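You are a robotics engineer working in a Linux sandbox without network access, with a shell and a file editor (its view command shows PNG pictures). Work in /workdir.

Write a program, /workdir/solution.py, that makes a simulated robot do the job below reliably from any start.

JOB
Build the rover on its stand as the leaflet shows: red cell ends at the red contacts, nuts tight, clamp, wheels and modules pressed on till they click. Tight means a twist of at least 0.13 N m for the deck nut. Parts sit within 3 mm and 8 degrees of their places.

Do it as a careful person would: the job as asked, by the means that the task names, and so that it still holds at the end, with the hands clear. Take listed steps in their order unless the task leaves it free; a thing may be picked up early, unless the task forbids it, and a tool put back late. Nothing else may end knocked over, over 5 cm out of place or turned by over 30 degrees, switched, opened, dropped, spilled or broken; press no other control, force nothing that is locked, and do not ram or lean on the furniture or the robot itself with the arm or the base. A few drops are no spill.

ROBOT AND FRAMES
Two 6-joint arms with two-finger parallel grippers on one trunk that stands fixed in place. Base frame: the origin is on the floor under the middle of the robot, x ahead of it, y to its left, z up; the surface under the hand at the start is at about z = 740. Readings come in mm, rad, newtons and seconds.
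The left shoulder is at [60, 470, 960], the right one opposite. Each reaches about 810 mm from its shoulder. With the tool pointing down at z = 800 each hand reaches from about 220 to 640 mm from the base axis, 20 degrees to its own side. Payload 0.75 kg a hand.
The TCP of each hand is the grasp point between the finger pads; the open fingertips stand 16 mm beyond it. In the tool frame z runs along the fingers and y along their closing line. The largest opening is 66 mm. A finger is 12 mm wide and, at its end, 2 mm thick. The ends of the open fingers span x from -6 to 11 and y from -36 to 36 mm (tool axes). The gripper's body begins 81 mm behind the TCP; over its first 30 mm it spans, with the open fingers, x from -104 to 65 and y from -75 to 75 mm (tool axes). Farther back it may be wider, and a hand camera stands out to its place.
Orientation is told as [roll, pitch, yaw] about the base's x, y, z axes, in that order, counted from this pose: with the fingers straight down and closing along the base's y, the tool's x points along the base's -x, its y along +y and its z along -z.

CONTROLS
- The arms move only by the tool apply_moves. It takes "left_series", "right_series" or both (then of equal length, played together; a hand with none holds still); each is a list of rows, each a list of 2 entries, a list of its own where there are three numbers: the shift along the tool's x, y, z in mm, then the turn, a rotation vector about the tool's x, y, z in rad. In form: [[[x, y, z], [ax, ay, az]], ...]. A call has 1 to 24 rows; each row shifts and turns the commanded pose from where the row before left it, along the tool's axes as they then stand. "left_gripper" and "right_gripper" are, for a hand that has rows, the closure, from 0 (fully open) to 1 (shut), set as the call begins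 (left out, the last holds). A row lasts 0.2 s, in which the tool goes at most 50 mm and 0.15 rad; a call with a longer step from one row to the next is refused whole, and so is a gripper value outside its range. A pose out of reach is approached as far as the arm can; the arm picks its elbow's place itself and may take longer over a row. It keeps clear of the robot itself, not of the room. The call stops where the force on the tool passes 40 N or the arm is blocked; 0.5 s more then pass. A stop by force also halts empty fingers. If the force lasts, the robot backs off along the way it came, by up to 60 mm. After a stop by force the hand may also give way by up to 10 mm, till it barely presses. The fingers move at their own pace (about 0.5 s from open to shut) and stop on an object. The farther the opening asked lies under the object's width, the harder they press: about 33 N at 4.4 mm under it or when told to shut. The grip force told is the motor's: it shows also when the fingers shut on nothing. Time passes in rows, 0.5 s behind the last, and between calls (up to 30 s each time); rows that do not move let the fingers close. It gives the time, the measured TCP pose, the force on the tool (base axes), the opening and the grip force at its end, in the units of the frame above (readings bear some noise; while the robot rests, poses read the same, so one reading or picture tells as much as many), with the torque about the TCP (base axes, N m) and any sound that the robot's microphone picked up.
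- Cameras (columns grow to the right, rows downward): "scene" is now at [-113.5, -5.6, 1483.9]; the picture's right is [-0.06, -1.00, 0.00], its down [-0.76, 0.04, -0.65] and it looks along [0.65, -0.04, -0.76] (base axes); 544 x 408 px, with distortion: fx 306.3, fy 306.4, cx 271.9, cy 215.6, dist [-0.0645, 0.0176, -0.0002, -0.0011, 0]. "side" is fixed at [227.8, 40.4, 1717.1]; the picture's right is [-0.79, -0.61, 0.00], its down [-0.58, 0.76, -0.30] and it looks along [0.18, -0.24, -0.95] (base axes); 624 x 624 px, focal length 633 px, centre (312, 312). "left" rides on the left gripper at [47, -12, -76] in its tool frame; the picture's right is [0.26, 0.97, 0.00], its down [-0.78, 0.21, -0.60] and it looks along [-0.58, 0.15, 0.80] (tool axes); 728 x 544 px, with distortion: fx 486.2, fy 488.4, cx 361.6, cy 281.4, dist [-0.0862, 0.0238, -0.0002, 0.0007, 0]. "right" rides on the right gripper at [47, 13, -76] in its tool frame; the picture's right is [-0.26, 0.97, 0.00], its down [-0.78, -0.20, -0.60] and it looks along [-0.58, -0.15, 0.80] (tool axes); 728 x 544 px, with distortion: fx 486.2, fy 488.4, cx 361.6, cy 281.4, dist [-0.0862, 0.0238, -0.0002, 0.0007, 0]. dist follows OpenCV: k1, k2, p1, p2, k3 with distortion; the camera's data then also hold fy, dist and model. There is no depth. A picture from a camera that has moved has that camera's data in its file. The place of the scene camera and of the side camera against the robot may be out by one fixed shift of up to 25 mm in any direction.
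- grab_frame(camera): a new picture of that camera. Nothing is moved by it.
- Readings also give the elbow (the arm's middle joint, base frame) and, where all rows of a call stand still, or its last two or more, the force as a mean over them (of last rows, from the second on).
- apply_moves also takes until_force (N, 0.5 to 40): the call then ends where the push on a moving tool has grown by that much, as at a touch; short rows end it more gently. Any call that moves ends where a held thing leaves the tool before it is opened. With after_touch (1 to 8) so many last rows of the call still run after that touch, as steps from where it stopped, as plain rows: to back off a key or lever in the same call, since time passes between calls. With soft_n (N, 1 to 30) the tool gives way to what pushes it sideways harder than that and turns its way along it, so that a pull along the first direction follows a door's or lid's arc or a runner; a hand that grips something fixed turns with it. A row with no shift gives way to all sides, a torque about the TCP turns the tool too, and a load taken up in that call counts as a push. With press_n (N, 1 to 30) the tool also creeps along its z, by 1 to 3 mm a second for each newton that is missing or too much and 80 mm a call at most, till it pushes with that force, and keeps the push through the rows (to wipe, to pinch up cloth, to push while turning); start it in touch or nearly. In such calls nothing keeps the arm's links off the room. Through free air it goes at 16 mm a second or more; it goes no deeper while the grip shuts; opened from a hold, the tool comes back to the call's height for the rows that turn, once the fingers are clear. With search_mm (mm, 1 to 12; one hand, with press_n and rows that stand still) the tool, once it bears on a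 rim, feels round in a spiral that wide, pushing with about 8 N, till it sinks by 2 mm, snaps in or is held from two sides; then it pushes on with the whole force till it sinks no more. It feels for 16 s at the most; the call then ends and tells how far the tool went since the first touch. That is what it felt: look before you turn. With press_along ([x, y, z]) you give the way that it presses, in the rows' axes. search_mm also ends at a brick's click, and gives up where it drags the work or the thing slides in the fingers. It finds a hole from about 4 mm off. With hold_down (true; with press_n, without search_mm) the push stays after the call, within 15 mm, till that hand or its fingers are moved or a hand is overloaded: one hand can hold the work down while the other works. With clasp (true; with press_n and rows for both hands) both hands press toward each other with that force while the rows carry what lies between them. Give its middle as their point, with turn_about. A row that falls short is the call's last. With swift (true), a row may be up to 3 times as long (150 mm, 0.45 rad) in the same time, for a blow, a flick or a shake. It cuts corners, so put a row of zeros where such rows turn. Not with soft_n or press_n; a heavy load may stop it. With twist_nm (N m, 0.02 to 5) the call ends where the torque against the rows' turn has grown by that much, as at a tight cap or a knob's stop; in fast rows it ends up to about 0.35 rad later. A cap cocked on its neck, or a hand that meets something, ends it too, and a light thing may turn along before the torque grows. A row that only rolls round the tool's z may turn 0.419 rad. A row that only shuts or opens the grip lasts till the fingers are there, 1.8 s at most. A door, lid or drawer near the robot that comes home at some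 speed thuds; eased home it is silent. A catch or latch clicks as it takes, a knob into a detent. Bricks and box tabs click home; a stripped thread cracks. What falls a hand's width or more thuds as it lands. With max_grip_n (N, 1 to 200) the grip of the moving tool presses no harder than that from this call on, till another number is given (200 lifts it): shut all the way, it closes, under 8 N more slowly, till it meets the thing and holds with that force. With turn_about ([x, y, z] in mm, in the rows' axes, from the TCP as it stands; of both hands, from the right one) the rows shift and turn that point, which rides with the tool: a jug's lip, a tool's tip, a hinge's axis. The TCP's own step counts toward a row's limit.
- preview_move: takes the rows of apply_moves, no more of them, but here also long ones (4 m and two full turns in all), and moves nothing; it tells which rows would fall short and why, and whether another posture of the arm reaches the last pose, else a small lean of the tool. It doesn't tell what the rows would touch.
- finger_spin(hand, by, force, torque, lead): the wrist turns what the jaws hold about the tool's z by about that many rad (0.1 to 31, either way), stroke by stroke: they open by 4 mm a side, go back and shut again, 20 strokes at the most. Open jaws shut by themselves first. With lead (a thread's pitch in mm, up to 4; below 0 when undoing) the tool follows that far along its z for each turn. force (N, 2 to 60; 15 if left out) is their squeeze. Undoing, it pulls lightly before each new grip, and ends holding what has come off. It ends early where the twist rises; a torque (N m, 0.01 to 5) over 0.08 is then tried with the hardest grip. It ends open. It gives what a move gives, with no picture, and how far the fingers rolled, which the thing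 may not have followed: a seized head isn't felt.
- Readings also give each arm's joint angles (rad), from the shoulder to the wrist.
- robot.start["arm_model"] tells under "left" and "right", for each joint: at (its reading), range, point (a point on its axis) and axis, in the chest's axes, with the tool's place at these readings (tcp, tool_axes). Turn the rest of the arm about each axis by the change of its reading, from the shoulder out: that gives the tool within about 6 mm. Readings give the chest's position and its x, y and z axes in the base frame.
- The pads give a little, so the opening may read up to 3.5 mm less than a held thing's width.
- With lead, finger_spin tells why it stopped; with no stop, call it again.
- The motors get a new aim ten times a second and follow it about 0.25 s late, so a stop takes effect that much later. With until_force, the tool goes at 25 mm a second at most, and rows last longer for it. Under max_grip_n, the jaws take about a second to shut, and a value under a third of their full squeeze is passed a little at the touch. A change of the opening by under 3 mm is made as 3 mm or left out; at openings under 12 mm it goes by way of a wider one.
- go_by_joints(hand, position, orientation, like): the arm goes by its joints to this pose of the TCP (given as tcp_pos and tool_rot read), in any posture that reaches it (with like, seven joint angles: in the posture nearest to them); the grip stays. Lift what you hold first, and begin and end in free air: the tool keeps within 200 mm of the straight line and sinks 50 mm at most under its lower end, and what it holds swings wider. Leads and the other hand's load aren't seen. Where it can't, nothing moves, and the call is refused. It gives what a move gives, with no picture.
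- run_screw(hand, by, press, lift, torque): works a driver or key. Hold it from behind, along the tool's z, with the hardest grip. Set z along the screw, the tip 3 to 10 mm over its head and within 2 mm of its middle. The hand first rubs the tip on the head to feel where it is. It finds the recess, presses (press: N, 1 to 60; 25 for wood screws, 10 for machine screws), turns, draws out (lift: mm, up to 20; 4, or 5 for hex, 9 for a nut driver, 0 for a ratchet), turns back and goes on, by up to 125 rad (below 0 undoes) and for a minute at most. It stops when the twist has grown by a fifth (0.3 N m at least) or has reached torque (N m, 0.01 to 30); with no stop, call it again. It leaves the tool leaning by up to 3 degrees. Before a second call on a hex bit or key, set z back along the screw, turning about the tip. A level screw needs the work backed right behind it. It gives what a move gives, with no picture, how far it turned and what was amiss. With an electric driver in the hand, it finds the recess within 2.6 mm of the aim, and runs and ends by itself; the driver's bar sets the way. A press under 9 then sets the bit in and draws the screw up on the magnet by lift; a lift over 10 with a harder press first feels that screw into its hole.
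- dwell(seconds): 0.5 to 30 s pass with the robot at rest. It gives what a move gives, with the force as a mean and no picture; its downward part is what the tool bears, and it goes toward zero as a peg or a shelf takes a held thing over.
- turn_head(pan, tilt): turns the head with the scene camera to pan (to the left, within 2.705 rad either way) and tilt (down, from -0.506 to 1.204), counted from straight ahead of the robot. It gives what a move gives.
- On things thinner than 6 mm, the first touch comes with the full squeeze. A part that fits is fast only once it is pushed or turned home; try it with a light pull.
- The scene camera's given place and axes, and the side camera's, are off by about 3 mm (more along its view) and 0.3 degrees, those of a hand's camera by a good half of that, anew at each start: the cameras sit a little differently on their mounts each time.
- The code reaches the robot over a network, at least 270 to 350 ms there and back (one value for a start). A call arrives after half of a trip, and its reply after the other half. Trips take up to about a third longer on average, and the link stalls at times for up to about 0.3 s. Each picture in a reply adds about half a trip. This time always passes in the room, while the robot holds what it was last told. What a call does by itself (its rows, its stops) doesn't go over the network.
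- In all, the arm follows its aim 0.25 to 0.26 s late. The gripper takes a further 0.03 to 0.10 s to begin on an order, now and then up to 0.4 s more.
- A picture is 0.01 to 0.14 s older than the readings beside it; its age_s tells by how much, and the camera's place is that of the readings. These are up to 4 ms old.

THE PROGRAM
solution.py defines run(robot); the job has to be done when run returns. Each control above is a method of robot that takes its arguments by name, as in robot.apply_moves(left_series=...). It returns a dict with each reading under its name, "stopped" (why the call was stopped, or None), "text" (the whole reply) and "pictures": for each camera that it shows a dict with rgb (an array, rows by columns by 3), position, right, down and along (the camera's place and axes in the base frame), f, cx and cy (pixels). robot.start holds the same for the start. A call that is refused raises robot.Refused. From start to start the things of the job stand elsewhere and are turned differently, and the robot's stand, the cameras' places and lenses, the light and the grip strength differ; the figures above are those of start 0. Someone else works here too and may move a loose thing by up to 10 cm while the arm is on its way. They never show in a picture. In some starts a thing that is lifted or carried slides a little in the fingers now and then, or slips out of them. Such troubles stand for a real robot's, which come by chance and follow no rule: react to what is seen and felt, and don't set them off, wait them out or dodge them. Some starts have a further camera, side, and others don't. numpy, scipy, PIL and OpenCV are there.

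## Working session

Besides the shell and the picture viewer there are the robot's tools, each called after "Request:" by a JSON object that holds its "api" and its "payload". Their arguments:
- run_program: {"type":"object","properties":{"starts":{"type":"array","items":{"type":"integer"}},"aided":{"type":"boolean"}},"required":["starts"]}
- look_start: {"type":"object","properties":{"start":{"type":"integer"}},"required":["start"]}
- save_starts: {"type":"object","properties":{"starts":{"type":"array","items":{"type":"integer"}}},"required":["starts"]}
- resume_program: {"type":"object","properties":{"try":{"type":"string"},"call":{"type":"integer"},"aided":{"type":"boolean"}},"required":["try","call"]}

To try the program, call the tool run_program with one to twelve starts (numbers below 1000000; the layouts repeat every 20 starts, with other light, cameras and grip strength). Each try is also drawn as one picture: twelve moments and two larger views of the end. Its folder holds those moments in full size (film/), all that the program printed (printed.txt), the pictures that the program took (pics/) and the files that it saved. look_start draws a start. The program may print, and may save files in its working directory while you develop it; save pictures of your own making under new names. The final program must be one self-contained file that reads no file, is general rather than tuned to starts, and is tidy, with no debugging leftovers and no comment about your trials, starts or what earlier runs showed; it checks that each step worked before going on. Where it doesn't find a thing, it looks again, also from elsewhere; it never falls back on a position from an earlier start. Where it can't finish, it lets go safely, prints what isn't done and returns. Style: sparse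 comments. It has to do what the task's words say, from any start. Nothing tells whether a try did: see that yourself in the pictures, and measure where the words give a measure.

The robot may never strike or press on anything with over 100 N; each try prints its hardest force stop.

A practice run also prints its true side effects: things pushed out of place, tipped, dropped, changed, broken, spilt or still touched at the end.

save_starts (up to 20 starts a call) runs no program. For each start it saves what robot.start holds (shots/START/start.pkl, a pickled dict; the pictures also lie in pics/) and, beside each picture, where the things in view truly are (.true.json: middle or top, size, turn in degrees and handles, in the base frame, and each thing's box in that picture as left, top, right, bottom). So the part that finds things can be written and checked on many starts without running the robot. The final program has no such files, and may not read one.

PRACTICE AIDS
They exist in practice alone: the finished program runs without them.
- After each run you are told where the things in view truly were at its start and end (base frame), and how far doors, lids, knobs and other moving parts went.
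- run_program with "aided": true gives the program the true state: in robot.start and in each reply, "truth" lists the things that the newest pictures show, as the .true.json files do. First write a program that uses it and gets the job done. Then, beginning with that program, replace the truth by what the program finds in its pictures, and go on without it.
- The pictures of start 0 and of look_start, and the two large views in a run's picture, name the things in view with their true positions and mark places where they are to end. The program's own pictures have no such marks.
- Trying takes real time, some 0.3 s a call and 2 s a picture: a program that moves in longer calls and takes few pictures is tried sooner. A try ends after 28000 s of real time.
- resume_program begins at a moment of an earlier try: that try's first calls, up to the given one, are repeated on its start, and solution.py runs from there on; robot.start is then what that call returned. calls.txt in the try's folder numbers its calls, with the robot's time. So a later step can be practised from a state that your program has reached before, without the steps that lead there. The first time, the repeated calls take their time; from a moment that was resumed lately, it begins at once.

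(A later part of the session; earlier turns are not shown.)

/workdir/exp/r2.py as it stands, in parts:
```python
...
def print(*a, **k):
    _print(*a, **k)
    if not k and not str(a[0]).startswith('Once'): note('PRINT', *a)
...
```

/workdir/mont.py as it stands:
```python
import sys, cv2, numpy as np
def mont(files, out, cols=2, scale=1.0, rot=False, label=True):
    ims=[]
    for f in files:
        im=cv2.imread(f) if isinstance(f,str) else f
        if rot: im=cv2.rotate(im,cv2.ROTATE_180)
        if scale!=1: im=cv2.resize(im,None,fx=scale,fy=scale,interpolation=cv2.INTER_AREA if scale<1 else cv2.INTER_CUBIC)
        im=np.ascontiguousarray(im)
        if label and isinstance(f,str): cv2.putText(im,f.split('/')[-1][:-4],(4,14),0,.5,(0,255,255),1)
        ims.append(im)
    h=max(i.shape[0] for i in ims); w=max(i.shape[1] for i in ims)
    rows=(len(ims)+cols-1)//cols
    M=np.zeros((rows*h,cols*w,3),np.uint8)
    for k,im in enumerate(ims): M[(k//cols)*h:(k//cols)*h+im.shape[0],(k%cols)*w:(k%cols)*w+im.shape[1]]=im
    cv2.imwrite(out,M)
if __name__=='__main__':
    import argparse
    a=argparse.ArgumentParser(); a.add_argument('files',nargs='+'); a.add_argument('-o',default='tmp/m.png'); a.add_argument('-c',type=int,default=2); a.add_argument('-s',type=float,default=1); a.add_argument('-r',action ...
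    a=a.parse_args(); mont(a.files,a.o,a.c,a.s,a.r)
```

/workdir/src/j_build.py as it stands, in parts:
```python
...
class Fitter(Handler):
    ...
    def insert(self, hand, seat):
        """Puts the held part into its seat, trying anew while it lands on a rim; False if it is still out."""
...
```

Request:
{"api": "run_program", "payload": {"starts": [912,913,914,915,916,917,918,919,920,921,922,923], "aided": false}}

```text
start 912: the program ran to its end; ended at 2846 s after 1492 calls; force stops 0; side effects: none; picture: runs/045_start912/film.png
truly, at the start (base frame, mm): gear motor middle [446.0, 59.0, 759.0], turned 167.0 degrees; rover cell middle [526.0, 60.0, 757.0], turned 18.0 degrees; gear motor middle [446.0, -239.0, 759.0], turned 13.0 degrees; rover cell middle [566.0, 60.0, 757.0], turned -162.0 degrees; deck spacer middle [543.0, -285.0, 765.0], turned -22.0 degrees; deck spacer middle [434.0, -460.0, 757.0], turned 107.0 degrees; deck spacer middle [326.0, -320.0, 765.0], turned -89.0 degrees; deck spacer middle [507.0, -424.0, 765.0], turned 144.0 degrees; rover deck middle [483.0, 185.0, 772.0], turned -90.0 degrees; rover wheel middle [372.0, 52.0, 774.0], turned 81.0 degrees; rover wheel middle [372.0, -232.0, 774.0], turned 100.0 degrees; motor clamp middle [430.0, -175.0, 753.0], turned -6.0 degrees; deck nut middle [412.0, -300.0, 754.0], turned -90.0 degrees; deck nut middle [412.0, -350.0, 754.0], turned -90.0 degrees; deck nut middle [364.0, -300.0, 754.0], turned -90.0 degrees; deck nut middle [364.0, -387.0, 754.0], turned -91.0 degrees
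truly, at the end (base frame, mm): gear motor middle [489.0, -41.0, 783.0], turned 90.0 degrees; rover cell middle [439.0, -89.0, 781.0], turned -1.0 degrees; gear motor middle [487.0, -140.0, 783.0], turned 89.0 degrees; rover cell middle [403.0, -89.0, 781.0], turned -6.0 degrees; deck spacer middle [533.0, -125.0, 789.0], turned 22.0 degrees; deck spacer middle [387.0, -45.0, 789.0], turned 3.0 degrees; deck spacer middle [534.0, -57.0, 789.0], turned -30.0 degrees; deck spacer middle [386.0, -134.0, 789.0], turned -127.0 degrees; rover deck middle [460.0, -90.0, 818.0], turned -91.0 degrees; rover wheel middle [505.0, -25.0, 783.0], turned 174.0 degrees; rover wheel middle [503.0, -156.0, 783.0], turned 124.0 degrees; motor clamp middle [504.0, -91.0, 799.0], turned -91.0 degrees; deck nut middle [533.0, -125.0, 815.0], turned 114.0 degrees; deck nut middle [387.0, -133.0, 815.0], turned -115.0 degrees; deck nut middle [533.0, -57.0, 815.0], turned 64.0 degrees; deck nut middle [387.0, -45.0, 815.0], turned 122.0 degrees
Once more: the motor was not where it should be.
The rover is built.

start 913: the program ran to its end; ended at 3353 s after 1770 calls; force stops 0; side effects: none; picture: runs/045_start913/film.png
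truly, at the start (base frame, mm): gear motor middle [496.0, 109.0, 759.0], turned 167.0 degrees; rover cell middle [576.0, 110.0, 757.0], turned 19.0 degrees; gear motor middle [496.0, -189.0, 759.0], turned 12.0 degrees; rover cell middle [616.0, 110.0, 757.0], turned -161.0 degrees; deck spacer middle [576.0, -223.0, 765.0], turned 46.0 degrees; deck spacer middle [557.0, -449.0, 757.0], turned 92.0 degrees; deck spacer middle [471.0, -284.0, 765.0], turned 30.0 degrees; deck spacer middle [402.0, -334.0, 765.0], turned 174.0 degrees; rover deck middle [533.0, 235.0, 772.0], turned -90.0 degrees; rover wheel middle [422.0, 102.0, 774.0], turned 81.0 degrees; rover wheel middle [422.0, -182.0, 774.0], turned 100.0 degrees; motor clamp middle [610.0, -205.0, 753.0], turned -90.0 degrees; deck nut middle [462.0, -250.0, 754.0], turned -90.0 degrees; deck nut middle [506.0, -360.0, 754.0], turned -37.0 degrees; deck nut middle [389.0, -234.0, 754.0], turned -89.0 degrees; deck nut middle [386.0, -369.0, 754.0], turned -159.0 degrees
truly, at the end (base frame, mm): gear motor middle [530.0, 18.0, 783.0], turned 90.0 degrees; rover cell middle [482.0, -32.0, 781.0], turned 180.0 degrees; gear motor middle [530.0, -81.0, 783.0], turned 89.0 degrees; rover cell middle [445.0, -31.0, 781.0], turned -1.0 degrees; deck spacer middle [574.0, -66.0, 789.0], turned 60.0 degrees; deck spacer middle [429.0, 14.0, 789.0], turned -160.0 degrees; deck spacer middle [575.0, 2.0, 789.0], turned 14.0 degrees; deck spacer middle [428.0, -75.0, 789.0], turned -89.0 degrees; rover deck middle [501.0, -31.0, 818.0], turned -91.0 degrees; rover wheel middle [546.0, 34.0, 783.0], turned 90.0 degrees; rover wheel middle [546.0, -97.0, 783.0], turned 108.0 degrees; motor clamp middle [546.0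, -32.0, 799.0], turned -91.0 degrees; deck nut middle [575.0, -66.0, 815.0], turned 111.0 degrees; deck nut middle [429.0, -75.0, 815.0], turned -133.0 degrees; deck nut middle [575.0, 2.0, 815.0], turned 170.0 degrees; deck nut middle [429.0, 13.0, 815.0], turned 146.0 degrees
The rover is built.

start 914: the program ran to its end; ended at 3201 s after 1729 calls; force stops 0; side effects: none; picture: runs/045_start914/film.png
truly, at the start (base frame, mm): gear motor middle [446.0, 209.0, 759.0], turned 167.0 degrees; rover cell middle [526.0, 210.0, 757.0], turned 8.0 degrees; gear motor middle [446.0, -89.0, 759.0], turned 13.0 degrees; rover cell middle [566.0, 210.0, 757.0], turned -172.0 degrees; deck spacer middle [512.0, -155.0, 765.0], turned -90.0 degrees; deck spacer middle [387.0, -241.0, 765.0], turned -83.0 degrees; deck spacer middle [556.0, -202.0, 765.0], turned -157.0 degrees; deck spacer middle [431.0, -351.0, 757.0], turned 93.0 degrees; rover deck middle [483.0, 335.0, 772.0], turned -90.0 degrees; rover wheel middle [372.0, 202.0, 774.0], turned 74.0 degrees; rover wheel middle [372.0, -82.0, 774.0], turned 107.0 degrees; motor clamp middle [537.0, -65.0, 753.0], turned 110.0 degrees; deck nut middle [412.0, -150.0, 754.0], turned -90.0 degrees; deck nut middle [425.0, -268.0, 754.0], turned -170.0 degrees; deck nut middle [330.0, -152.0, 754.0], turned -13.0 degrees; deck nut middle [364.0, -200.0, 754.0], turned -90.0 degrees
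truly, at the end (base frame, mm): gear motor middle [490.0, 108.0, 783.0], turned 90.0 degrees; rover cell middle [440.0, 59.0, 781.0], turned 0.0 degrees; gear motor middle [490.0, 9.0, 783.0], turned 90.0 degrees; rover cell middle [405.0, 59.0, 781.0], turned 0.0 degrees; deck spacer middle [535.0, 25.0, 789.0], turned -84.0 degrees; deck spacer middle [389.0, 14.0, 789.0], turned -38.0 degrees; deck spacer middle [535.0, 93.0, 789.0], turned -113.0 degrees; deck spacer middle [388.0, 103.0, 789.0], turned 103.0 degrees; rover deck middle [462.0, 58.0, 818.0], turned -90.0 degrees; rover wheel middle [506.0, 125.0, 783.0], turned 60.0 degrees; rover wheel middle [506.0, -7.0, 783.0], turned 6.0 degrees; motor clamp middle [506.0, 59.0, 799.0], turned 90.0 degrees; deck nut middle [535.0, 25.0, 815.0], turned 147.0 degrees; deck nut middle [389.0, 103.0, 815.0], turned -77.0 degrees; deck nut middle [535.0, 93.0, 815.0], turned -36.0 degrees; deck nut middle [389.0, 15.0, 815.0], turned -168.0 degrees
Once more: the sounder lay otherwise.
Once more: the sounder lay otherwise.
The rover is built.

start 915: the program ran to its end; ended at 2733 s after 1398 calls; force stops 0; side effects: none; picture: runs/045_start915/film.png
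truly, at the start (base frame, mm): gear motor middle [396.0, 109.0, 759.0], turned 167.0 degrees; rover cell middle [476.0, 110.0, 757.0], turned 0.0 degrees; gear motor middle [396.0, -189.0, 759.0], turned 13.0 degrees; rover cell middle [516.0, 110.0, 757.0], turned 180.0 degrees; deck spacer middle [510.0, -311.0, 765.0], turned 12.0 degrees; deck spacer middle [299.0, -354.0, 765.0], turned 105.0 degrees; deck spacer middle [440.0, -239.0, 765.0], turned 65.0 degrees; deck spacer middle [458.0, -351.0, 765.0], turned 144.0 degrees; rover deck middle [433.0, 235.0, 772.0], turned -90.0 degrees; rover wheel middle [322.0, 102.0, 774.0], turned 71.0 degrees; rover wheel middle [322.0, -182.0, 774.0], turned 109.0 degrees; motor clamp middle [532.0, -205.0, 753.0], turned 99.0 degrees; deck nut middle [362.0, -250.0, 754.0], turned -90.0 degrees; deck nut middle [396.0, -293.0, 754.0], turned -111.0 degrees; deck nut middle [305.0, -222.0, 754.0], turned -59.0 degrees; deck nut middle [303.0, -313.0, 754.0], turned 118.0 degrees
truly, at the end (base frame, mm): gear motor middle [440.0, 10.0, 783.0], turned 90.0 degrees; rover cell middle [390.0, -40.0, 781.0], turned 180.0 degrees; gear motor middle [439.0, -90.0, 783.0], turned 89.0 degrees; rover cell middle [354.0, -39.0, 781.0], turned -1.0 degrees; deck spacer middle [485.0, -6.0, 789.0], turned -40.0 degrees; deck spacer middle [337.0, -83.0, 789.0], turned -70.0 degrees; deck spacer middle [484.0, -74.0, 789.0], turned -21.0 degrees; deck spacer middle [339.0, 5.0, 789.0], turned -67.0 degrees; rover deck middle [411.0, -40.0, 818.0], turned -91.0 degrees; rover wheel middle [456.0, 26.0, 783.0], turned 116.0 degrees; rover wheel middle [455.0, -106.0, 783.0], turned 66.0 degrees; motor clamp middle [455.0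, -40.0, 799.0], turned -91.0 degrees; deck nut middle [484.0, -74.0, 815.0], turned 139.0 degrees; deck nut middle [338.0, -83.0, 815.0], turned 1.0 degrees; deck nut middle [484.0, -6.0, 815.0], turned 54.0 degrees; deck nut middle [339.0, 5.0, 815.0], turned -62.0 degrees
Once more: no grasp was found for the motor.
Once more: stopped in row 6 (right hand): the held thing left the tool; the commanded pose is now the measured one.
Once more: the spacer was not where it should be.
The rover is built.

start 916: the program ran to its end; ended at 3004 s after 1555 calls; force stops 0; side effects: none; picture: runs/045_start916/film.png
truly, at the start (base frame, mm): gear motor middle [446.0, 159.0, 759.0], turned 167.0 degrees; rover cell middle [526.0, 160.0, 757.0], turned 5.0 degrees; gear motor middle [446.0, -139.0, 759.0], turned 13.0 degrees; rover cell middle [566.0, 160.0, 757.0], turned -175.0 degrees; deck spacer middle [502.0, -230.0, 765.0], turned -48.0 degrees; deck spacer middle [535.0, -245.0, 765.0], turned 0.0 degrees; deck spacer middle [571.0, -267.0, 765.0], turned 164.0 degrees; deck spacer middle [469.0, -389.0, 757.0], turned 7.0 degrees; rover deck middle [483.0, 285.0, 772.0], turned -90.0 degrees; rover wheel middle [372.0, 152.0, 774.0], turned 66.0 degrees; rover wheel middle [372.0, -132.0, 774.0], turned 116.0 degrees; motor clamp middle [560.0, -155.0, 753.0], turned -90.0 degrees; deck nut middle [412.0, -200.0, 754.0], turned -90.0 degrees; deck nut middle [414.0, -282.0, 754.0], turned 145.0 degrees; deck nut middle [362.0, -186.0, 754.0], turned -136.0 degrees; deck nut middle [349.0, -267.0, 754.0], turned 1.0 degrees
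truly, at the end (base frame, mm): gear motor middle [490.0, 60.0, 783.0], turned 90.0 degrees; rover cell middle [440.0, 11.0, 781.0], turned 180.0 degrees; gear motor middle [489.0, -40.0, 783.0], turned 89.0 degrees; rover cell middle [404.0, 11.0, 781.0], turned 0.0 degrees; deck spacer middle [535.0, 43.0, 789.0], turned 82.0 degrees; deck spacer middle [388.0, -34.0, 789.0], turned 102.0 degrees; deck spacer middle [389.0, 54.0, 789.0], turned 10.0 degrees; rover deck middle [461.0, 9.0, 818.0], turned -90.0 degrees; rover wheel middle [506.0, 76.0, 783.0], turned 98.0 degrees; rover wheel middle [505.0, -56.0, 783.0], turned 127.0 degrees; motor clamp middle [505.0, 10.0, 799.0], turned -91.0 degrees; deck nut middle [534.0, -24.0, 815.0], turned 103.0 degrees; deck nut middle [389.0, 54.0, 815.0], turned -103.0 degrees; deck nut middle [535.0, 44.0, 815.0], turned 126.0 degrees; deck nut middle [388.0, -34.0, 815.0], turned 156.0 degrees; controller module middle [504.0, 9.0, 817.0], turned -90.0 degrees
Once more: the spacer lay otherwise.
The rover is built.

start 917: the program ran to its end; ended at 2847 s after 1535 calls; force stops 0; side effects: none; picture: runs/045_start917/film.png
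truly, at the start (base frame, mm): gear motor middle [446.0, 9.0, 759.0], turned 167.0 degrees; rover cell middle [526.0, 10.0, 757.0], turned 7.0 degrees; gear motor middle [446.0, -289.0, 759.0], turned 13.0 degrees; rover cell middle [566.0, 10.0, 757.0], turned -173.0 degrees; deck spacer middle [546.0, -414.0, 765.0], turned -121.0 degrees; deck spacer middle [375.0, -474.0, 765.0], turned -40.0 degrees; deck spacer middle [504.0, -374.0, 765.0], turned 51.0 degrees; deck spacer middle [428.0, -542.0, 757.0], turned 162.0 degrees; rover deck middle [483.0, 135.0, 772.0], turned -90.0 degrees; rover wheel middle [372.0, 2.0, 774.0], turned 74.0 degrees; rover wheel middle [372.0, -282.0, 774.0], turned 108.0 degrees; motor clamp middle [548.0, -270.0, 753.0], turned 17.0 degrees; deck nut middle [412.0, -350.0, 754.0], turned -90.0 degrees; deck nut middle [445.0, -404.0, 754.0], turned -23.0 degrees; deck nut middle [341.0, -350.0, 754.0], turned -13.0 degrees; deck nut middle [333.0, -440.0, 754.0], turned -109.0 degrees
truly, at the end (base frame, mm): gear motor middle [491.0, -89.0, 783.0], turned 90.0 degrees; rover cell middle [442.0, -138.0, 781.0], turned 179.0 degrees; gear motor middle [490.0, -188.0, 783.0], turned 89.0 degrees; rover cell middle [406.0, -138.0, 781.0], turned -1.0 degrees; deck spacer middle [536.0, -105.0, 789.0], turned -92.0 degrees; deck spacer middle [390.0, -182.0, 789.0], turned -71.0 degrees; deck spacer middle [536.0, -173.0, 789.0], turned 112.0 degrees; deck spacer middle [390.0, -94.0, 789.0], turned 180.0 degrees; rover deck middle [462.0, -138.0, 818.0], turned -91.0 degrees; rover wheel middle [507.0, -73.0, 783.0], turned 177.0 degrees; rover wheel middle [506.0, -205.0, 783.0], turned 112.0 degrees; motor clamp middle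 [507.0, -139.0, 799.0], turned 89.0 degrees; deck nut middle [535.0, -173.0, 815.0], turned -98.0 degrees; deck nut middle [536.0, -105.0, 815.0], turned 72.0 degrees; deck nut middle [389.0, -182.0, 815.0], turned -125.0 degrees; deck nut middle [390.0, -94.0, 815.0], turned 65.0 degrees
Once more: stopped in row 6 (right hand): the held thing left the tool; the commanded pose is now the measured one.
Once more: the cell was not where it should be.
Once more: stopped in row 6 (right hand): the held thing left the tool; the commanded pose is now the measured one.
Once more: the nut was not where it should be.
Once more: the nut was not where it should be.
The rover is built.

start 918: the program ran to its end; ended at 3454 s after 1824 calls; force stops 0; side effects: none; picture: runs/045_start918/film.png
truly, at the start (base frame, mm): gear motor middle [546.0, 159.0, 759.0], turned 167.0 degrees; rover cell middle [626.0, 160.0, 757.0], turned 13.0 degrees; gear motor middle [546.0, -139.0, 759.0], turned 13.0 degrees; rover cell middle [666.0, 160.0, 757.0], turned -167.0 degrees; deck spacer middle [549.0, -204.0, 765.0], turned 166.0 degrees; deck spacer middle [509.0, -303.0, 765.0], turned 92.0 degrees; deck spacer middle [584.0, -180.0, 765.0], turned 8.0 degrees; deck spacer middle [533.0, -365.0, 746.0], turned -179.0 degrees; rover deck middle [583.0, 285.0, 772.0], turned -90.0 degrees; rover wheel middle [472.0, 152.0, 774.0], turned 78.0 degrees; rover wheel middle [472.0, -132.0, 774.0], turned 103.0 degrees; motor clamp middle [669.0, -122.0, 753.0], turned 103.0 degrees; deck nut middle [512.0, -200.0, 754.0], turned -90.0 degrees; deck nut middle [512.0, -250.0, 754.0], turned -90.0 degrees; deck nut middle [464.0, -200.0, 754.0], turned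 -90.0 degrees; deck nut middle [464.0, -250.0, 754.0], turned -90.0 degrees
truly, at the end (base frame, mm): gear motor middle [562.0, 60.0, 783.0], turned 90.0 degrees; rover cell middle [512.0, 11.0, 781.0], turned 174.0 degrees; gear motor middle [562.0, -40.0, 783.0], turned 90.0 degrees; rover cell middle [477.0, 11.0, 781.0], turned 180.0 degrees; deck spacer middle [607.0, 44.0, 789.0], turned -146.0 degrees; deck spacer middle [461.0, -34.0, 789.0], turned -161.0 degrees; deck spacer middle [607.0, -24.0, 789.0], turned -50.0 degrees; deck spacer middle [461.0, 54.0, 789.0], turned -121.0 degrees; rover deck middle [533.0, 10.0, 818.0], turned -90.0 degrees; rover wheel middle [578.0, 76.0, 783.0], turned 71.0 degrees; rover wheel middle [578.0, -56.0, 783.0], turned 106.0 degrees; motor clamp middle [578.0, 10.0, 799.0], turned 90.0 degrees; deck nut middle [607.0, -24.0, 815.0], turned 105.0 degrees; deck nut middle [461.0, 54.0, 815.0], turned 109.0 degrees; deck nut middle [607.0, 44.0, 815.0], turned 95.0 degrees; deck nut middle [461.0, -34.0, 815.0], turned 99.0 degrees
Once more: the motor lay otherwise.
Once more: the sounder lay otherwise.
Once more: the range sensor lay otherwise.
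The rover is built.

start 919: the program ran to its end; ended at 2928 s after 1516 calls; force stops 0; side effects: none; picture: runs/045_start919/film.png
truly, at the start (base frame, mm): gear motor middle [446.0, 109.0, 759.0], turned 167.0 degrees; rover cell middle [526.0, 110.0, 757.0], turned 9.0 degrees; gear motor middle [446.0, -189.0, 759.0], turned 13.0 degrees; rover cell middle [566.0, 110.0, 757.0], turned -171.0 degrees; deck spacer middle [563.0, -345.0, 765.0], turned 55.0 degrees; deck spacer middle [419.0, -397.0, 757.0], turned 45.0 degrees; deck spacer middle [575.0, -297.0, 765.0], turned -31.0 degrees; deck spacer middle [479.0, -443.0, 757.0], turned -158.0 degrees; rover deck middle [483.0, 235.0, 772.0], turned -90.0 degrees; rover wheel middle [372.0, 102.0, 774.0], turned 67.0 degrees; rover wheel middle [372.0, -182.0, 774.0], turned 116.0 degrees; motor clamp middle [530.0, -180.0, 753.0], turned -70.0 degrees; deck nut middle [435.0, -248.0, 754.0], turned 3.0 degrees; deck nut middle [470.0, -398.0, 750.0], turned -12.0 degrees; deck nut middle [375.0, -247.0, 754.0], turned -15.0 degrees; deck nut middle [379.0, -399.0, 748.0], turned 78.0 degrees
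truly, at the end (base frame, mm): gear motor middle [488.0, 10.0, 783.0], turned 90.0 degrees; rover cell middle [439.0, -39.0, 781.0], turned -180.0 degrees; gear motor middle [488.0, -90.0, 783.0], turned 90.0 degrees; rover cell middle [403.0, -39.0, 781.0], turned 0.0 degrees; deck spacer middle [533.0, -6.0, 789.0], turned -9.0 degrees; deck spacer middle [387.0, -84.0, 789.0], turned -180.0 degrees; deck spacer middle [533.0, -74.0, 789.0], turned -3.0 degrees; deck spacer middle [388.0, 5.0, 789.0], turned -113.0 degrees; rover deck middle [460.0, -40.0, 818.0], turned -90.0 degrees; rover wheel middle [504.0, 26.0, 783.0], turned 97.0 degrees; rover wheel middle [504.0, -106.0, 783.0], turned 109.0 degrees; motor clamp middle [504.0, -40.0, 799.0], turned -90.0 degrees; deck nut middle [533.0, -74.0, 815.0], turned -95.0 degrees; deck nut middle [387.0, 4.0, 815.0], turned 33.0 degrees; deck nut middle [533.0, -6.0, 815.0], turned -179.0 degrees; deck nut middle [387.0, -84.0, 815.0], turned 84.0 degrees
Once more: the clamp lay otherwise.
Once more: stopped in row 4 (left hand): the held thing left the tool; the commanded pose is now the measured one.
The rover is built.

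start 920: the program ran to its end; ended at 2696 s after 1490 calls; force stops 0; side effects: none; picture: runs/045_start920/film.png
truly, at the start (base frame, mm): gear motor middle [446.0, 9.0, 759.0], turned 167.0 degrees; rover cell middle [526.0, 10.0, 757.0], turned 9.0 degrees; gear motor middle [446.0, -289.0, 759.0], turned 13.0 degrees; rover cell middle [566.0, 10.0, 757.0], turned -171.0 degrees; deck spacer middle [555.0, -401.0, 765.0], turned 28.0 degrees; deck spacer middle [407.0, -462.0, 765.0], turned -79.0 degrees; deck spacer middle [307.0, -340.0, 746.0], turned -88.0 degrees; deck spacer middle [378.0, -413.0, 765.0], turned 166.0 degrees; rover deck middle [483.0, 135.0, 772.0], turned -90.0 degrees; rover wheel middle [372.0, 2.0, 774.0], turned 77.0 degrees; rover wheel middle [372.0, -282.0, 774.0], turned 104.0 degrees; motor clamp middle [570.0, -232.0, 753.0], turned 98.0 degrees; deck nut middle [412.0, -350.0, 754.0], turned -90.0 degrees; deck nut middle [412.0, -400.0, 754.0], turned -90.0 degrees; deck nut middle [364.0, -350.0, 754.0], turned -90.0 degrees; deck nut middle [337.0, -467.0, 754.0], turned -151.0 degrees
truly, at the end (base frame, mm): gear motor middle [492.0, -89.0, 783.0], turned 90.0 degrees; rover cell middle [442.0, -138.0, 781.0], turned 180.0 degrees; gear motor middle [490.0, -189.0, 783.0], turned 89.0 degrees; rover cell middle [406.0, -138.0, 781.0], turned -1.0 degrees; deck spacer middle [535.0, -174.0, 789.0], turned 42.0 degrees; deck spacer middle [389.0, -182.0, 789.0], turned -50.0 degrees; deck spacer middle [390.0, -94.0, 789.0], turned -145.0 degrees; deck spacer middle [536.0, -106.0, 789.0], turned -157.0 degrees; rover deck middle [462.0, -139.0, 818.0], turned -91.0 degrees;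 rover wheel middle [508.0, -74.0, 783.0], turned 177.0 degrees; rover wheel middle [506.0, -205.0, 783.0], turned 100.0 degrees; motor clamp middle [507.0, -139.0, 799.0], turned -91.0 degrees; deck nut middle [535.0, -174.0, 815.0], turned 93.0 degrees; deck nut middle [389.0, -182.0, 815.0], turned -131.0 degrees; deck nut middle [536.0, -106.0, 815.0], turned 162.0 degrees; deck nut middle [390.0, -94.0, 815.0], turned 23.0 degrees
Once more: the cell lay otherwise.
Once more: the cell lay otherwise.
Once more: no grasp was found for the spacer.
The rover is built.

start 921: the program ran to its end; ended at 3016 s after 1538 calls; force stops 0; side effects: none; picture: runs/045_start921/film.png
truly, at the start (base frame, mm): gear motor middle [396.0, 109.0, 759.0], turned 167.0 degrees; rover cell middle [476.0, 110.0, 757.0], turned 10.0 degrees; gear motor middle [396.0, -189.0, 759.0], turned 13.0 degrees; rover cell middle [516.0, 110.0, 757.0], turned -170.0 degrees; deck spacer middle [502.0, -296.0, 765.0], turned -16.0 degrees; deck spacer middle [313.0, -373.0, 765.0], turned -1.0 degrees; deck spacer middle [452.0, -282.0, 765.0], turned 70.0 degrees; deck spacer middle [406.0, -442.0, 757.0], turned -56.0 degrees; rover deck middle [433.0, 235.0, 772.0], turned -90.0 degrees; rover wheel middle [322.0, 102.0, 774.0], turned 75.0 degrees; rover wheel middle [322.0, -182.0, 774.0], turned 106.0 degrees; motor clamp middle [493.0, -167.0, 753.0], turned 75.0 degrees; deck nut middle [362.0, -250.0, 754.0], turned -90.0 degrees; deck nut middle [350.0, -398.0, 750.0], turned -33.0 degrees; deck nut middle [314.0, -250.0, 754.0], turned -90.0 degrees; deck nut middle [314.0, -300.0, 754.0], turned -90.0 degrees
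truly, at the end (base frame, mm): gear motor middle [439.0, 11.0, 783.0], turned 90.0 degrees; rover cell middle [391.0, -39.0, 781.0], turned -180.0 degrees; gear motor middle [440.0, -89.0, 783.0], turned 90.0 degrees; rover cell middle [354.0, -38.0, 781.0], turned 0.0 degrees; deck spacer middle [485.0, -73.0, 789.0], turned -65.0 degrees; deck spacer middle [485.0, -5.0, 789.0], turned -102.0 degrees; deck spacer middle [338.0, 5.0, 789.0], turned -156.0 degrees; deck spacer middle [338.0, -83.0, 789.0], turned -147.0 degrees; rover deck middle [411.0, -40.0, 818.0], turned -90.0 degrees; rover wheel middle [455.0, 27.0, 783.0], turned 88.0 degrees; rover wheel middle [456.0, -105.0, 783.0], turned 128.0 degrees; motor clamp middle [455.0, -39.0, 799.0], turned 90.0 degrees; deck nut middle [484.0, -73.0, 815.0], turned 126.0 degrees; deck nut middle [338.0, 5.0, 815.0], turned 142.0 degrees; deck nut middle [484.0, -5.0, 815.0], turned 100.0 degrees; deck nut middle [338.0, -83.0, 815.0], turned -65.0 degrees
Once more: stopped in row 4 (right hand): the held thing left the tool; the commanded pose is now the measured one.
Once more: the spacer was not where it should be.
Once more: the spacer lay otherwise.
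Once more: no grasp was found for the spacer.
The rover is built.

start 922: the program ran to its end; ended at 3162 s after 1638 calls; force stops 0; side effects: none; picture: runs/045_start922/film.png
truly, at the start (base frame, mm): gear motor middle [496.0, 59.0, 759.0], turned 167.0 degrees; rover cell middle [576.0, 60.0, 757.0], turned 3.0 degrees; gear motor middle [496.0, -239.0, 759.0], turned 13.0 degrees; rover cell middle [616.0, 60.0, 757.0], turned -177.0 degrees; deck spacer middle [628.0, -350.0, 765.0], turned -63.0 degrees; deck spacer middle [380.0, -396.0, 765.0], turned 78.0 degrees; deck spacer middle [378.0, -354.0, 765.0], turned -105.0 degrees; deck spacer middle [428.0, -395.0, 765.0], turned 165.0 degrees; rover deck middle [533.0, 185.0, 772.0], turned -90.0 degrees; rover wheel middle [422.0, 52.0, 774.0], turned 84.0 degrees; rover wheel middle [422.0, -232.0, 774.0], turned 96.0 degrees; motor clamp middle [597.0, -195.0, 753.0], turned 178.0 degrees; deck nut middle [548.0, -308.0, 754.0], turned 12.0 degrees; deck nut middle [467.0, -374.0, 754.0], turned 101.0 degrees; deck nut middle [414.0, -300.0, 754.0], turned -90.0 degrees; deck nut middle [414.0, -350.0, 754.0], turned -90.0 degrees
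truly, at the end (base frame, mm): gear motor middle [541.0, -39.0, 783.0], turned 90.0 degrees; rover cell middle [456.0, -88.0, 781.0], turned 0.0 degrees; gear motor middle [540.0, -139.0, 783.0], turned 90.0 degrees; rover cell middle [492.0, -88.0, 781.0], turned 180.0 degrees; deck spacer middle [586.0, -123.0, 789.0], turned -79.0 degrees; deck spacer middle [440.0, -45.0, 789.0], turned -132.0 degrees; deck spacer middle [586.0, -55.0, 789.0], turned 174.0 degrees; deck spacer middle [440.0, -133.0, 789.0], turned -65.0 degrees; rover deck middle [512.0, -90.0, 818.0], turned -90.0 degrees; rover wheel middle [557.0, -23.0, 783.0], turned 177.0 degrees; rover wheel middle [556.0, -155.0, 783.0], turned 124.0 degrees; motor clamp middle [557.0, -89.0, 799.0], turned -90.0 degrees; deck nut middle [586.0, -123.0, 815.0], turned -7.0 degrees; deck nut middle [440.0, -45.0, 815.0], turned 69.0 degrees; deck nut middle [586.0, -55.0, 815.0], turned 86.0 degrees; deck nut middle [440.0, -133.0, 815.0], turned -89.0 degrees
Once more: stopped in row 5 (left hand): the held thing left the tool; the commanded pose is now the measured one.
Once more: the cell was not where it should be.
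The rover is built.

start 923: the program ran to its end; ended at 3319 s after 1785 calls; force stops 0; side effects: none; picture: runs/045_start923/film.png
truly, at the start (base frame, mm): gear motor middle [396.0, 209.0, 759.0], turned 167.0 degrees; rover cell middle [476.0, 210.0, 757.0], turned 9.0 degrees; gear motor middle [396.0, -89.0, 759.0], turned 13.0 degrees; rover cell middle [516.0, 210.0, 757.0], turned -171.0 degrees; deck spacer middle [523.0, -176.0, 765.0], turned -88.0 degrees; deck spacer middle [374.0, -288.0, 765.0], turned -16.0 degrees; deck spacer middle [420.0, -155.0, 765.0], turned -90.0 degrees; deck spacer middle [398.0, -322.0, 757.0], turned -61.0 degrees; rover deck middle [433.0, 335.0, 772.0], turned -90.0 degrees; rover wheel middle [322.0, 202.0, 774.0], turned 73.0 degrees; rover wheel middle [322.0, -82.0, 774.0], turned 109.0 degrees; motor clamp middle [541.0, 17.0, 753.0], turned 85.0 degrees; deck nut middle [362.0, -150.0, 754.0], turned -90.0 degrees; deck nut middle [392.0, -221.0, 754.0], turned -97.0 degrees; deck nut middle [314.0, -150.0, 754.0], turned -90.0 degrees; deck nut middle [314.0, -200.0, 754.0], turned -90.0 degrees
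truly, at the end (base frame, mm): gear motor middle [440.0, 110.0, 783.0], turned 90.0 degrees; rover cell middle [390.0, 61.0, 781.0], turned 173.0 degrees; gear motor middle [439.0, 10.0, 783.0], turned 89.0 degrees; rover cell middle [354.0, 61.0, 781.0], turned -1.0 degrees; deck spacer middle [484.0, 93.0, 789.0], turned 49.0 degrees; deck spacer middle [338.0, 17.0, 789.0], turned 78.0 degrees; deck spacer middle [483.0, 26.0, 789.0], turned -30.0 degrees; deck spacer middle [339.0, 105.0, 789.0], turned -63.0 degrees; rover deck middle [410.0, 61.0, 818.0], turned -91.0 degrees; rover wheel middle [456.0, 126.0, 783.0], turned 118.0 degrees; rover wheel middle [455.0, -6.0, 783.0], turned 129.0 degrees; motor clamp middle [455.0, 60.0, 799.0], turned 90.0 degrees; deck nut middle [484.0, 25.0, 815.0], turned 131.0 degrees; deck nut middle [338.0, 105.0, 815.0], turned 70.0 degrees; deck nut middle [484.0, 93.0, 815.0], turned -169.0 degrees; deck nut middle [337.0, 17.0, 815.0], turned -131.0 degrees
Once more: stopped in row 6 (right hand): the held thing left the tool; the commanded pose is now the measured one.
Once more: the clamp was not where it should be.
Once more: stopped in row 5 (left hand): the held thing left the tool; the commanded pose is now the measured one.
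Once more: the clamp was not where it should be.
Once more: the clamp lay otherwise.
Once more: stopped in row 3 (right hand): the held thing left the tool; the commanded pose is now the measured one.
Once more: the sounder was not where it should be.
Once more: the range sensor lay otherwise.
The rover is built.
```

```bash
cd /workdir; cat tmp/v9.py; ls runs/045_start916 runs/045_start916/film; ls runs/045_start916/pics | wc -l; tail -3 runs/045_start916/calls.txt; cat runs/045_start916/printed.txt
```

```text
import sys, glob, json, cv2, numpy as np, os
sys.path.insert(0,'.')
from mont import mont
run=sys.argv[1]; ims=[]
for s in sys.argv[2:]:
    fs=sorted(glob.glob(f'runs/{run}_start{s}/pics/*.png'),key=lambda f:int(os.path.basename(f).split('_')[0]))
    best=None
    for f in fs[-22:]:
        im=cv2.imread(f); h=cv2.cvtColor(im,cv2.COLOR_BGR2HSV)
        pur=((h[...,0]>122)&(h[...,0]<145)&(h[...,1]>110)&(h[...,2]>50))
        red=(((h[...,0]<6)|(h[...,0]>172))&(h[...,1]>120)&(h[...,2]>70))
        sc=min(pur.sum(),red.sum()*1.3)
        if best is None or sc>.6*best[0]: best=(max(sc,best[0] if best else 0),f,im)
    im=best[2]; cv2.putText(im,s+' '+os.path.basename(best[1]),(4,24),0,.8,(0,255,255),2); ims.append(im)
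mont(ims,'tmp/m.png',3,.62)
runs/045_start916:
calls.txt
film
film.png
pics
printed.txt
solution.py

runs/045_start916/film:
00_0s.png
01_77s.png
02_158s.png
03_309s.png
04_475s.png
05_809s.png
06_995s.png
07_1371s.png
08_1691s.png
09_2312s.png
10_2703s.png
11_3004s.png
360
1553 2996.5 s grab_frame
1554 2998.0 s go_by_joints
1555 3003.6 s apply_moves
Once more: the spacer lay otherwise.
The rover is built.
```

View /workdir/runs/045_start916/film.png

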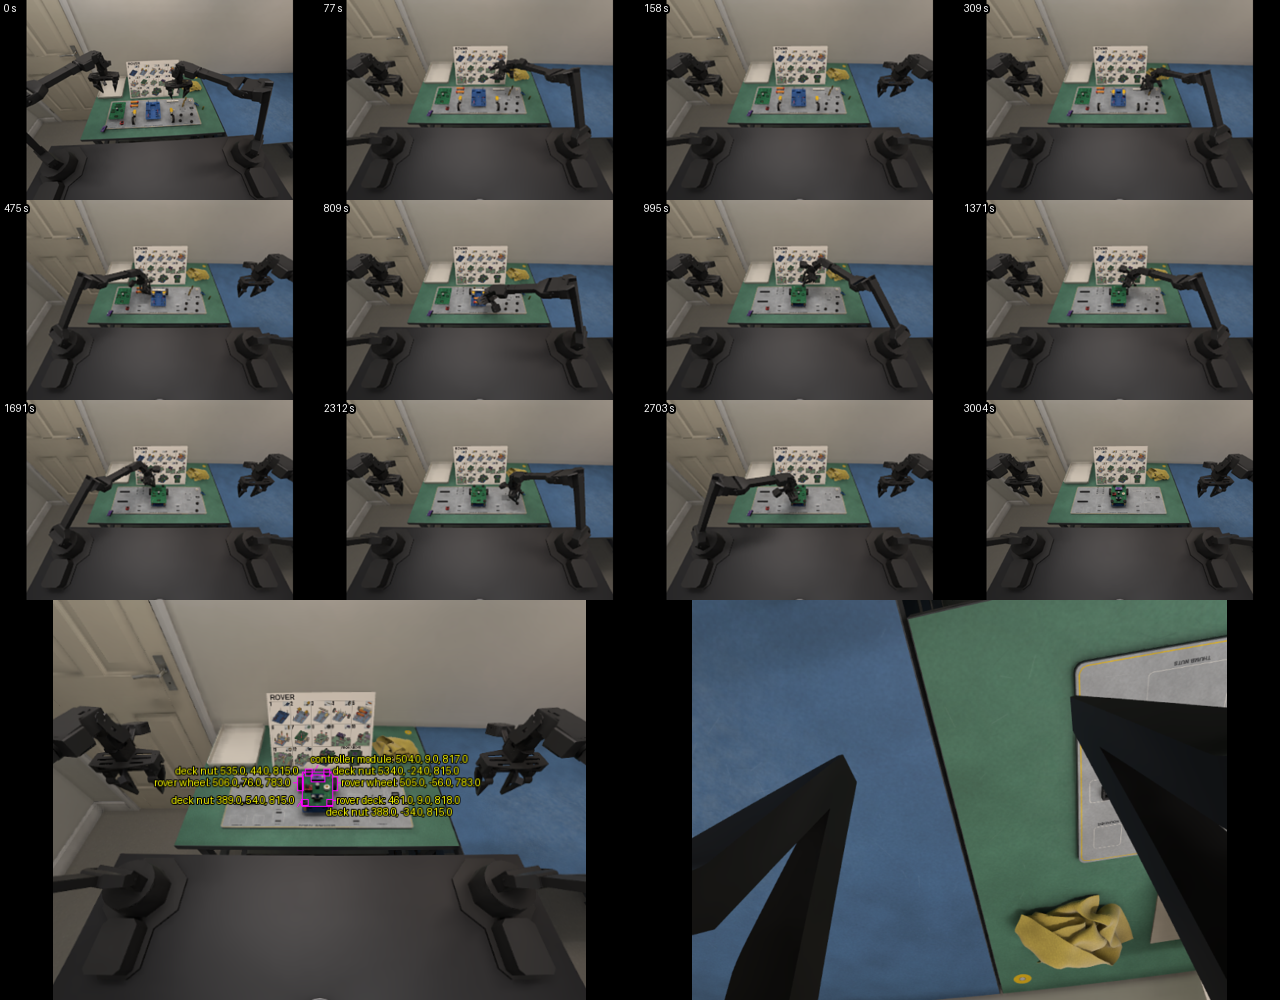

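```bash
cd /workdir && cat > tmp/v10.py <<'EOF'
import sys, glob, cv2, numpy as np, os
sys.path.insert(0,'.')
from mont import mont
run=sys.argv[1]; ims=[]
for s in sys.argv[2:]:
    fs=sorted([f for f in glob.glob(f'runs/{run}_start{s}/pics/*.png') if 'left' in f or 'right' in f],key=lambda f:int(os.path.basename(f).split('_')[0]))
    rows=[]
    for f in fs[30:]:
        im=cv2.imread(f); h=cv2.cvtColor(im,cv2.COLOR_BGR2HSV)
        ora=((h[...,0]>9)&(h[...,0]<19)&(h[...,1]>150)&(h[...,2]>110)).sum()
        red=(((h[...,0]<6)|(h[...,0]>172))&(h[...,1]>130)&(h[...,2]>70)).sum()
        blu=((h[...,0]>102)&(h[...,0]<118)&(h[...,1]>110)&(h[...,2]>50)).sum()
        rows.append((min(ora,red*3,blu/2),f))
    top=max(r[0] for r in rows); f=[f for v,f in rows if v>.45*top][-1]
    im=cv2.imread(f); cv2.putText(im,s+' '+os.path.basename(f),(4,24),0,.8,(0,255,255),2); ims.append(im)
mont(ims,'tmp/m2.png',3,.62)
EOF
python3 tmp/v10.py 045 912 913 914 915 916 917 918 919 920 921 922 923; python3 tmp/v9.py 045 912 913 914 915 916 917 918 919 920 921 922 923
```

```text
(no output)
```

View /workdir/tmp/m2.png

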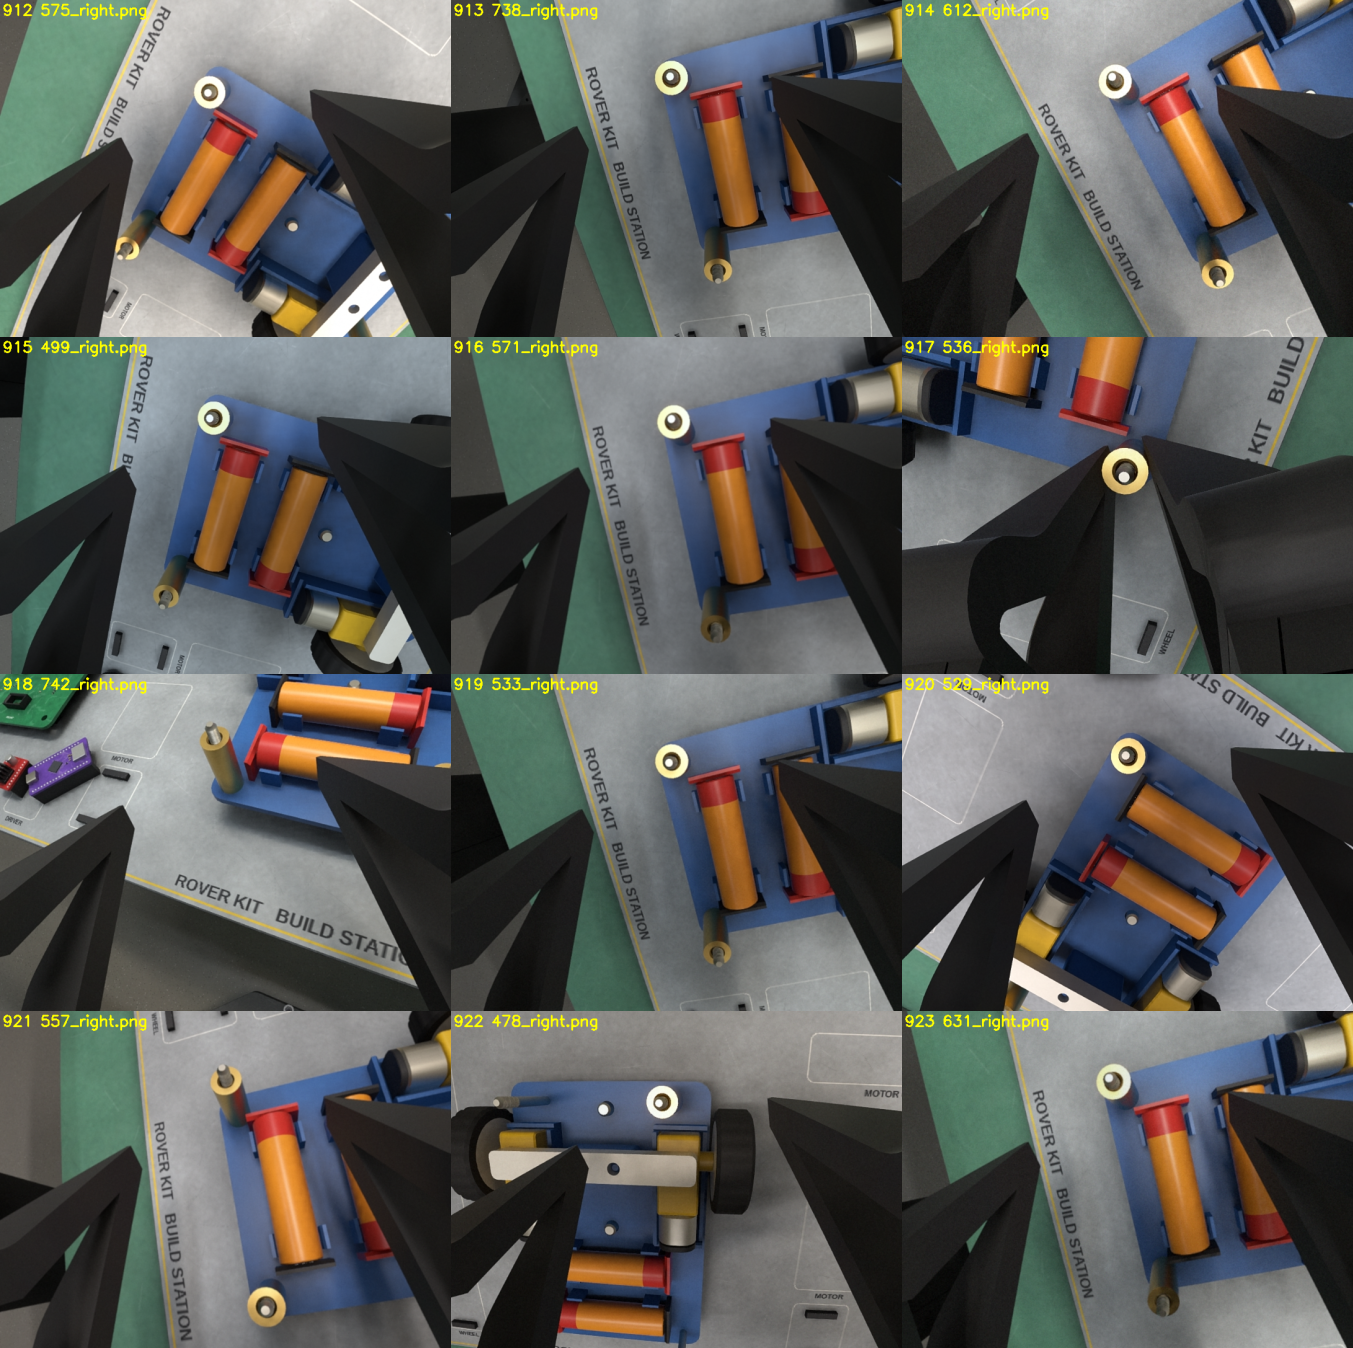

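View /workdir/tmp/m.png

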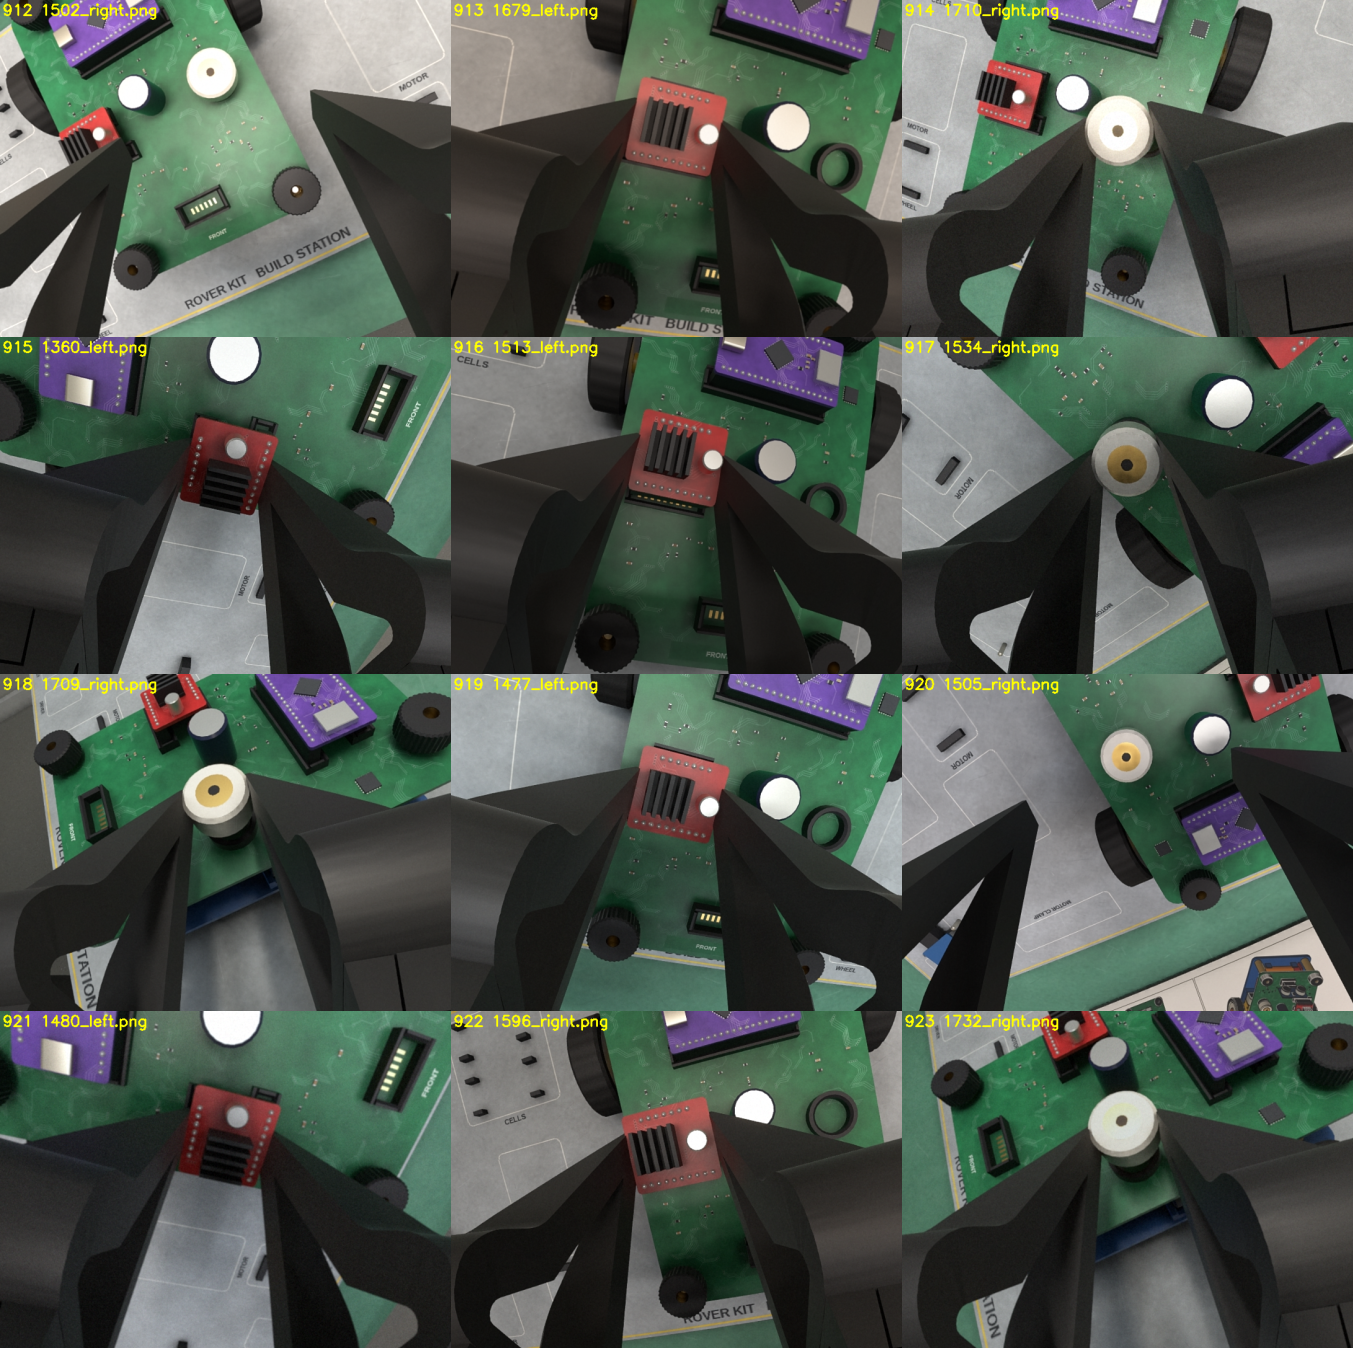

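```bash
cd /workdir && cat > tmp/v11.py <<'EOF'
import sys, glob, cv2, numpy as np, os
sys.path.insert(0,'.')
from mont import mont
run=sys.argv[1]; ims=[]; ends=[]
for s in sys.argv[2:]:
    fs=sorted([f for f in glob.glob(f'runs/{run}_start{s}/pics/*.png') if 'left' in f or 'right' in f],key=lambda f:int(os.path.basename(f).split('_')[0]))
    im=cv2.imread(fs[-1]); cv2.putText(im,s+' '+os.path.basename(fs[-1]),(4,24),0,.8,(0,255,255),2); ims.append(im)
mont(ims,'tmp/m.png',3,.62)
EOF
python3 tmp/v11.py 045 912 913 914 915 916 917 918 919 920 921 922 923
python3 - <<'EOF'
import glob,os,cv2,sys
sys.path.insert(0,'/workdir')
from mont import mont
fs=sorted([f for f in glob.glob('/workdir/runs/045_start916/pics/*.png') if 'left' in f or 'right' in f],key=lambda f:int(os.path.basename(f).split('_')[0]))
fs=[f for f in fs if 385<int(os.path.basename(f).split('_')[0])<640]
print([os.path.basename(f) for f in fs])
ims=[]
for f in fs[::2][:30]:
    im=cv2.imread(f); cv2.putText(im,os.path.basename(f),(4,40),0,1.4,(0,255,255),3); ims.append(im)
mont(ims,'/workdir/tmp/m2.png',5,.38)
EOF
```

```text
['390_left.png', '394_left.png', '398_right.png', '400_right.png', '411_right.png', '414_right.png', '427_right.png', '432_right.png', '435_right.png', '437_right.png', '446_right.png', '456_right.png', '460_left.png', '464_left.png', '466_left.png', '478_left.png', '481_left.png', '495_left.png', '499_left.png', '505_right.png', '507_right.png', '519_right.png', '522_right.png', '533_right.png', '537_right.png', '541_right.png', '543_right.png', '553_right.png', '557_right.png', '567_right.png', '571_right.png', '575_left.png', '577_left.png', '588_left.png', '591_left.png', '599_left.png', '603_left.png', '606_right.png', '608_right.png', '610_right.png', '621_right.png', '624_right.png',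 '631_right.png', '635_right.png']
```

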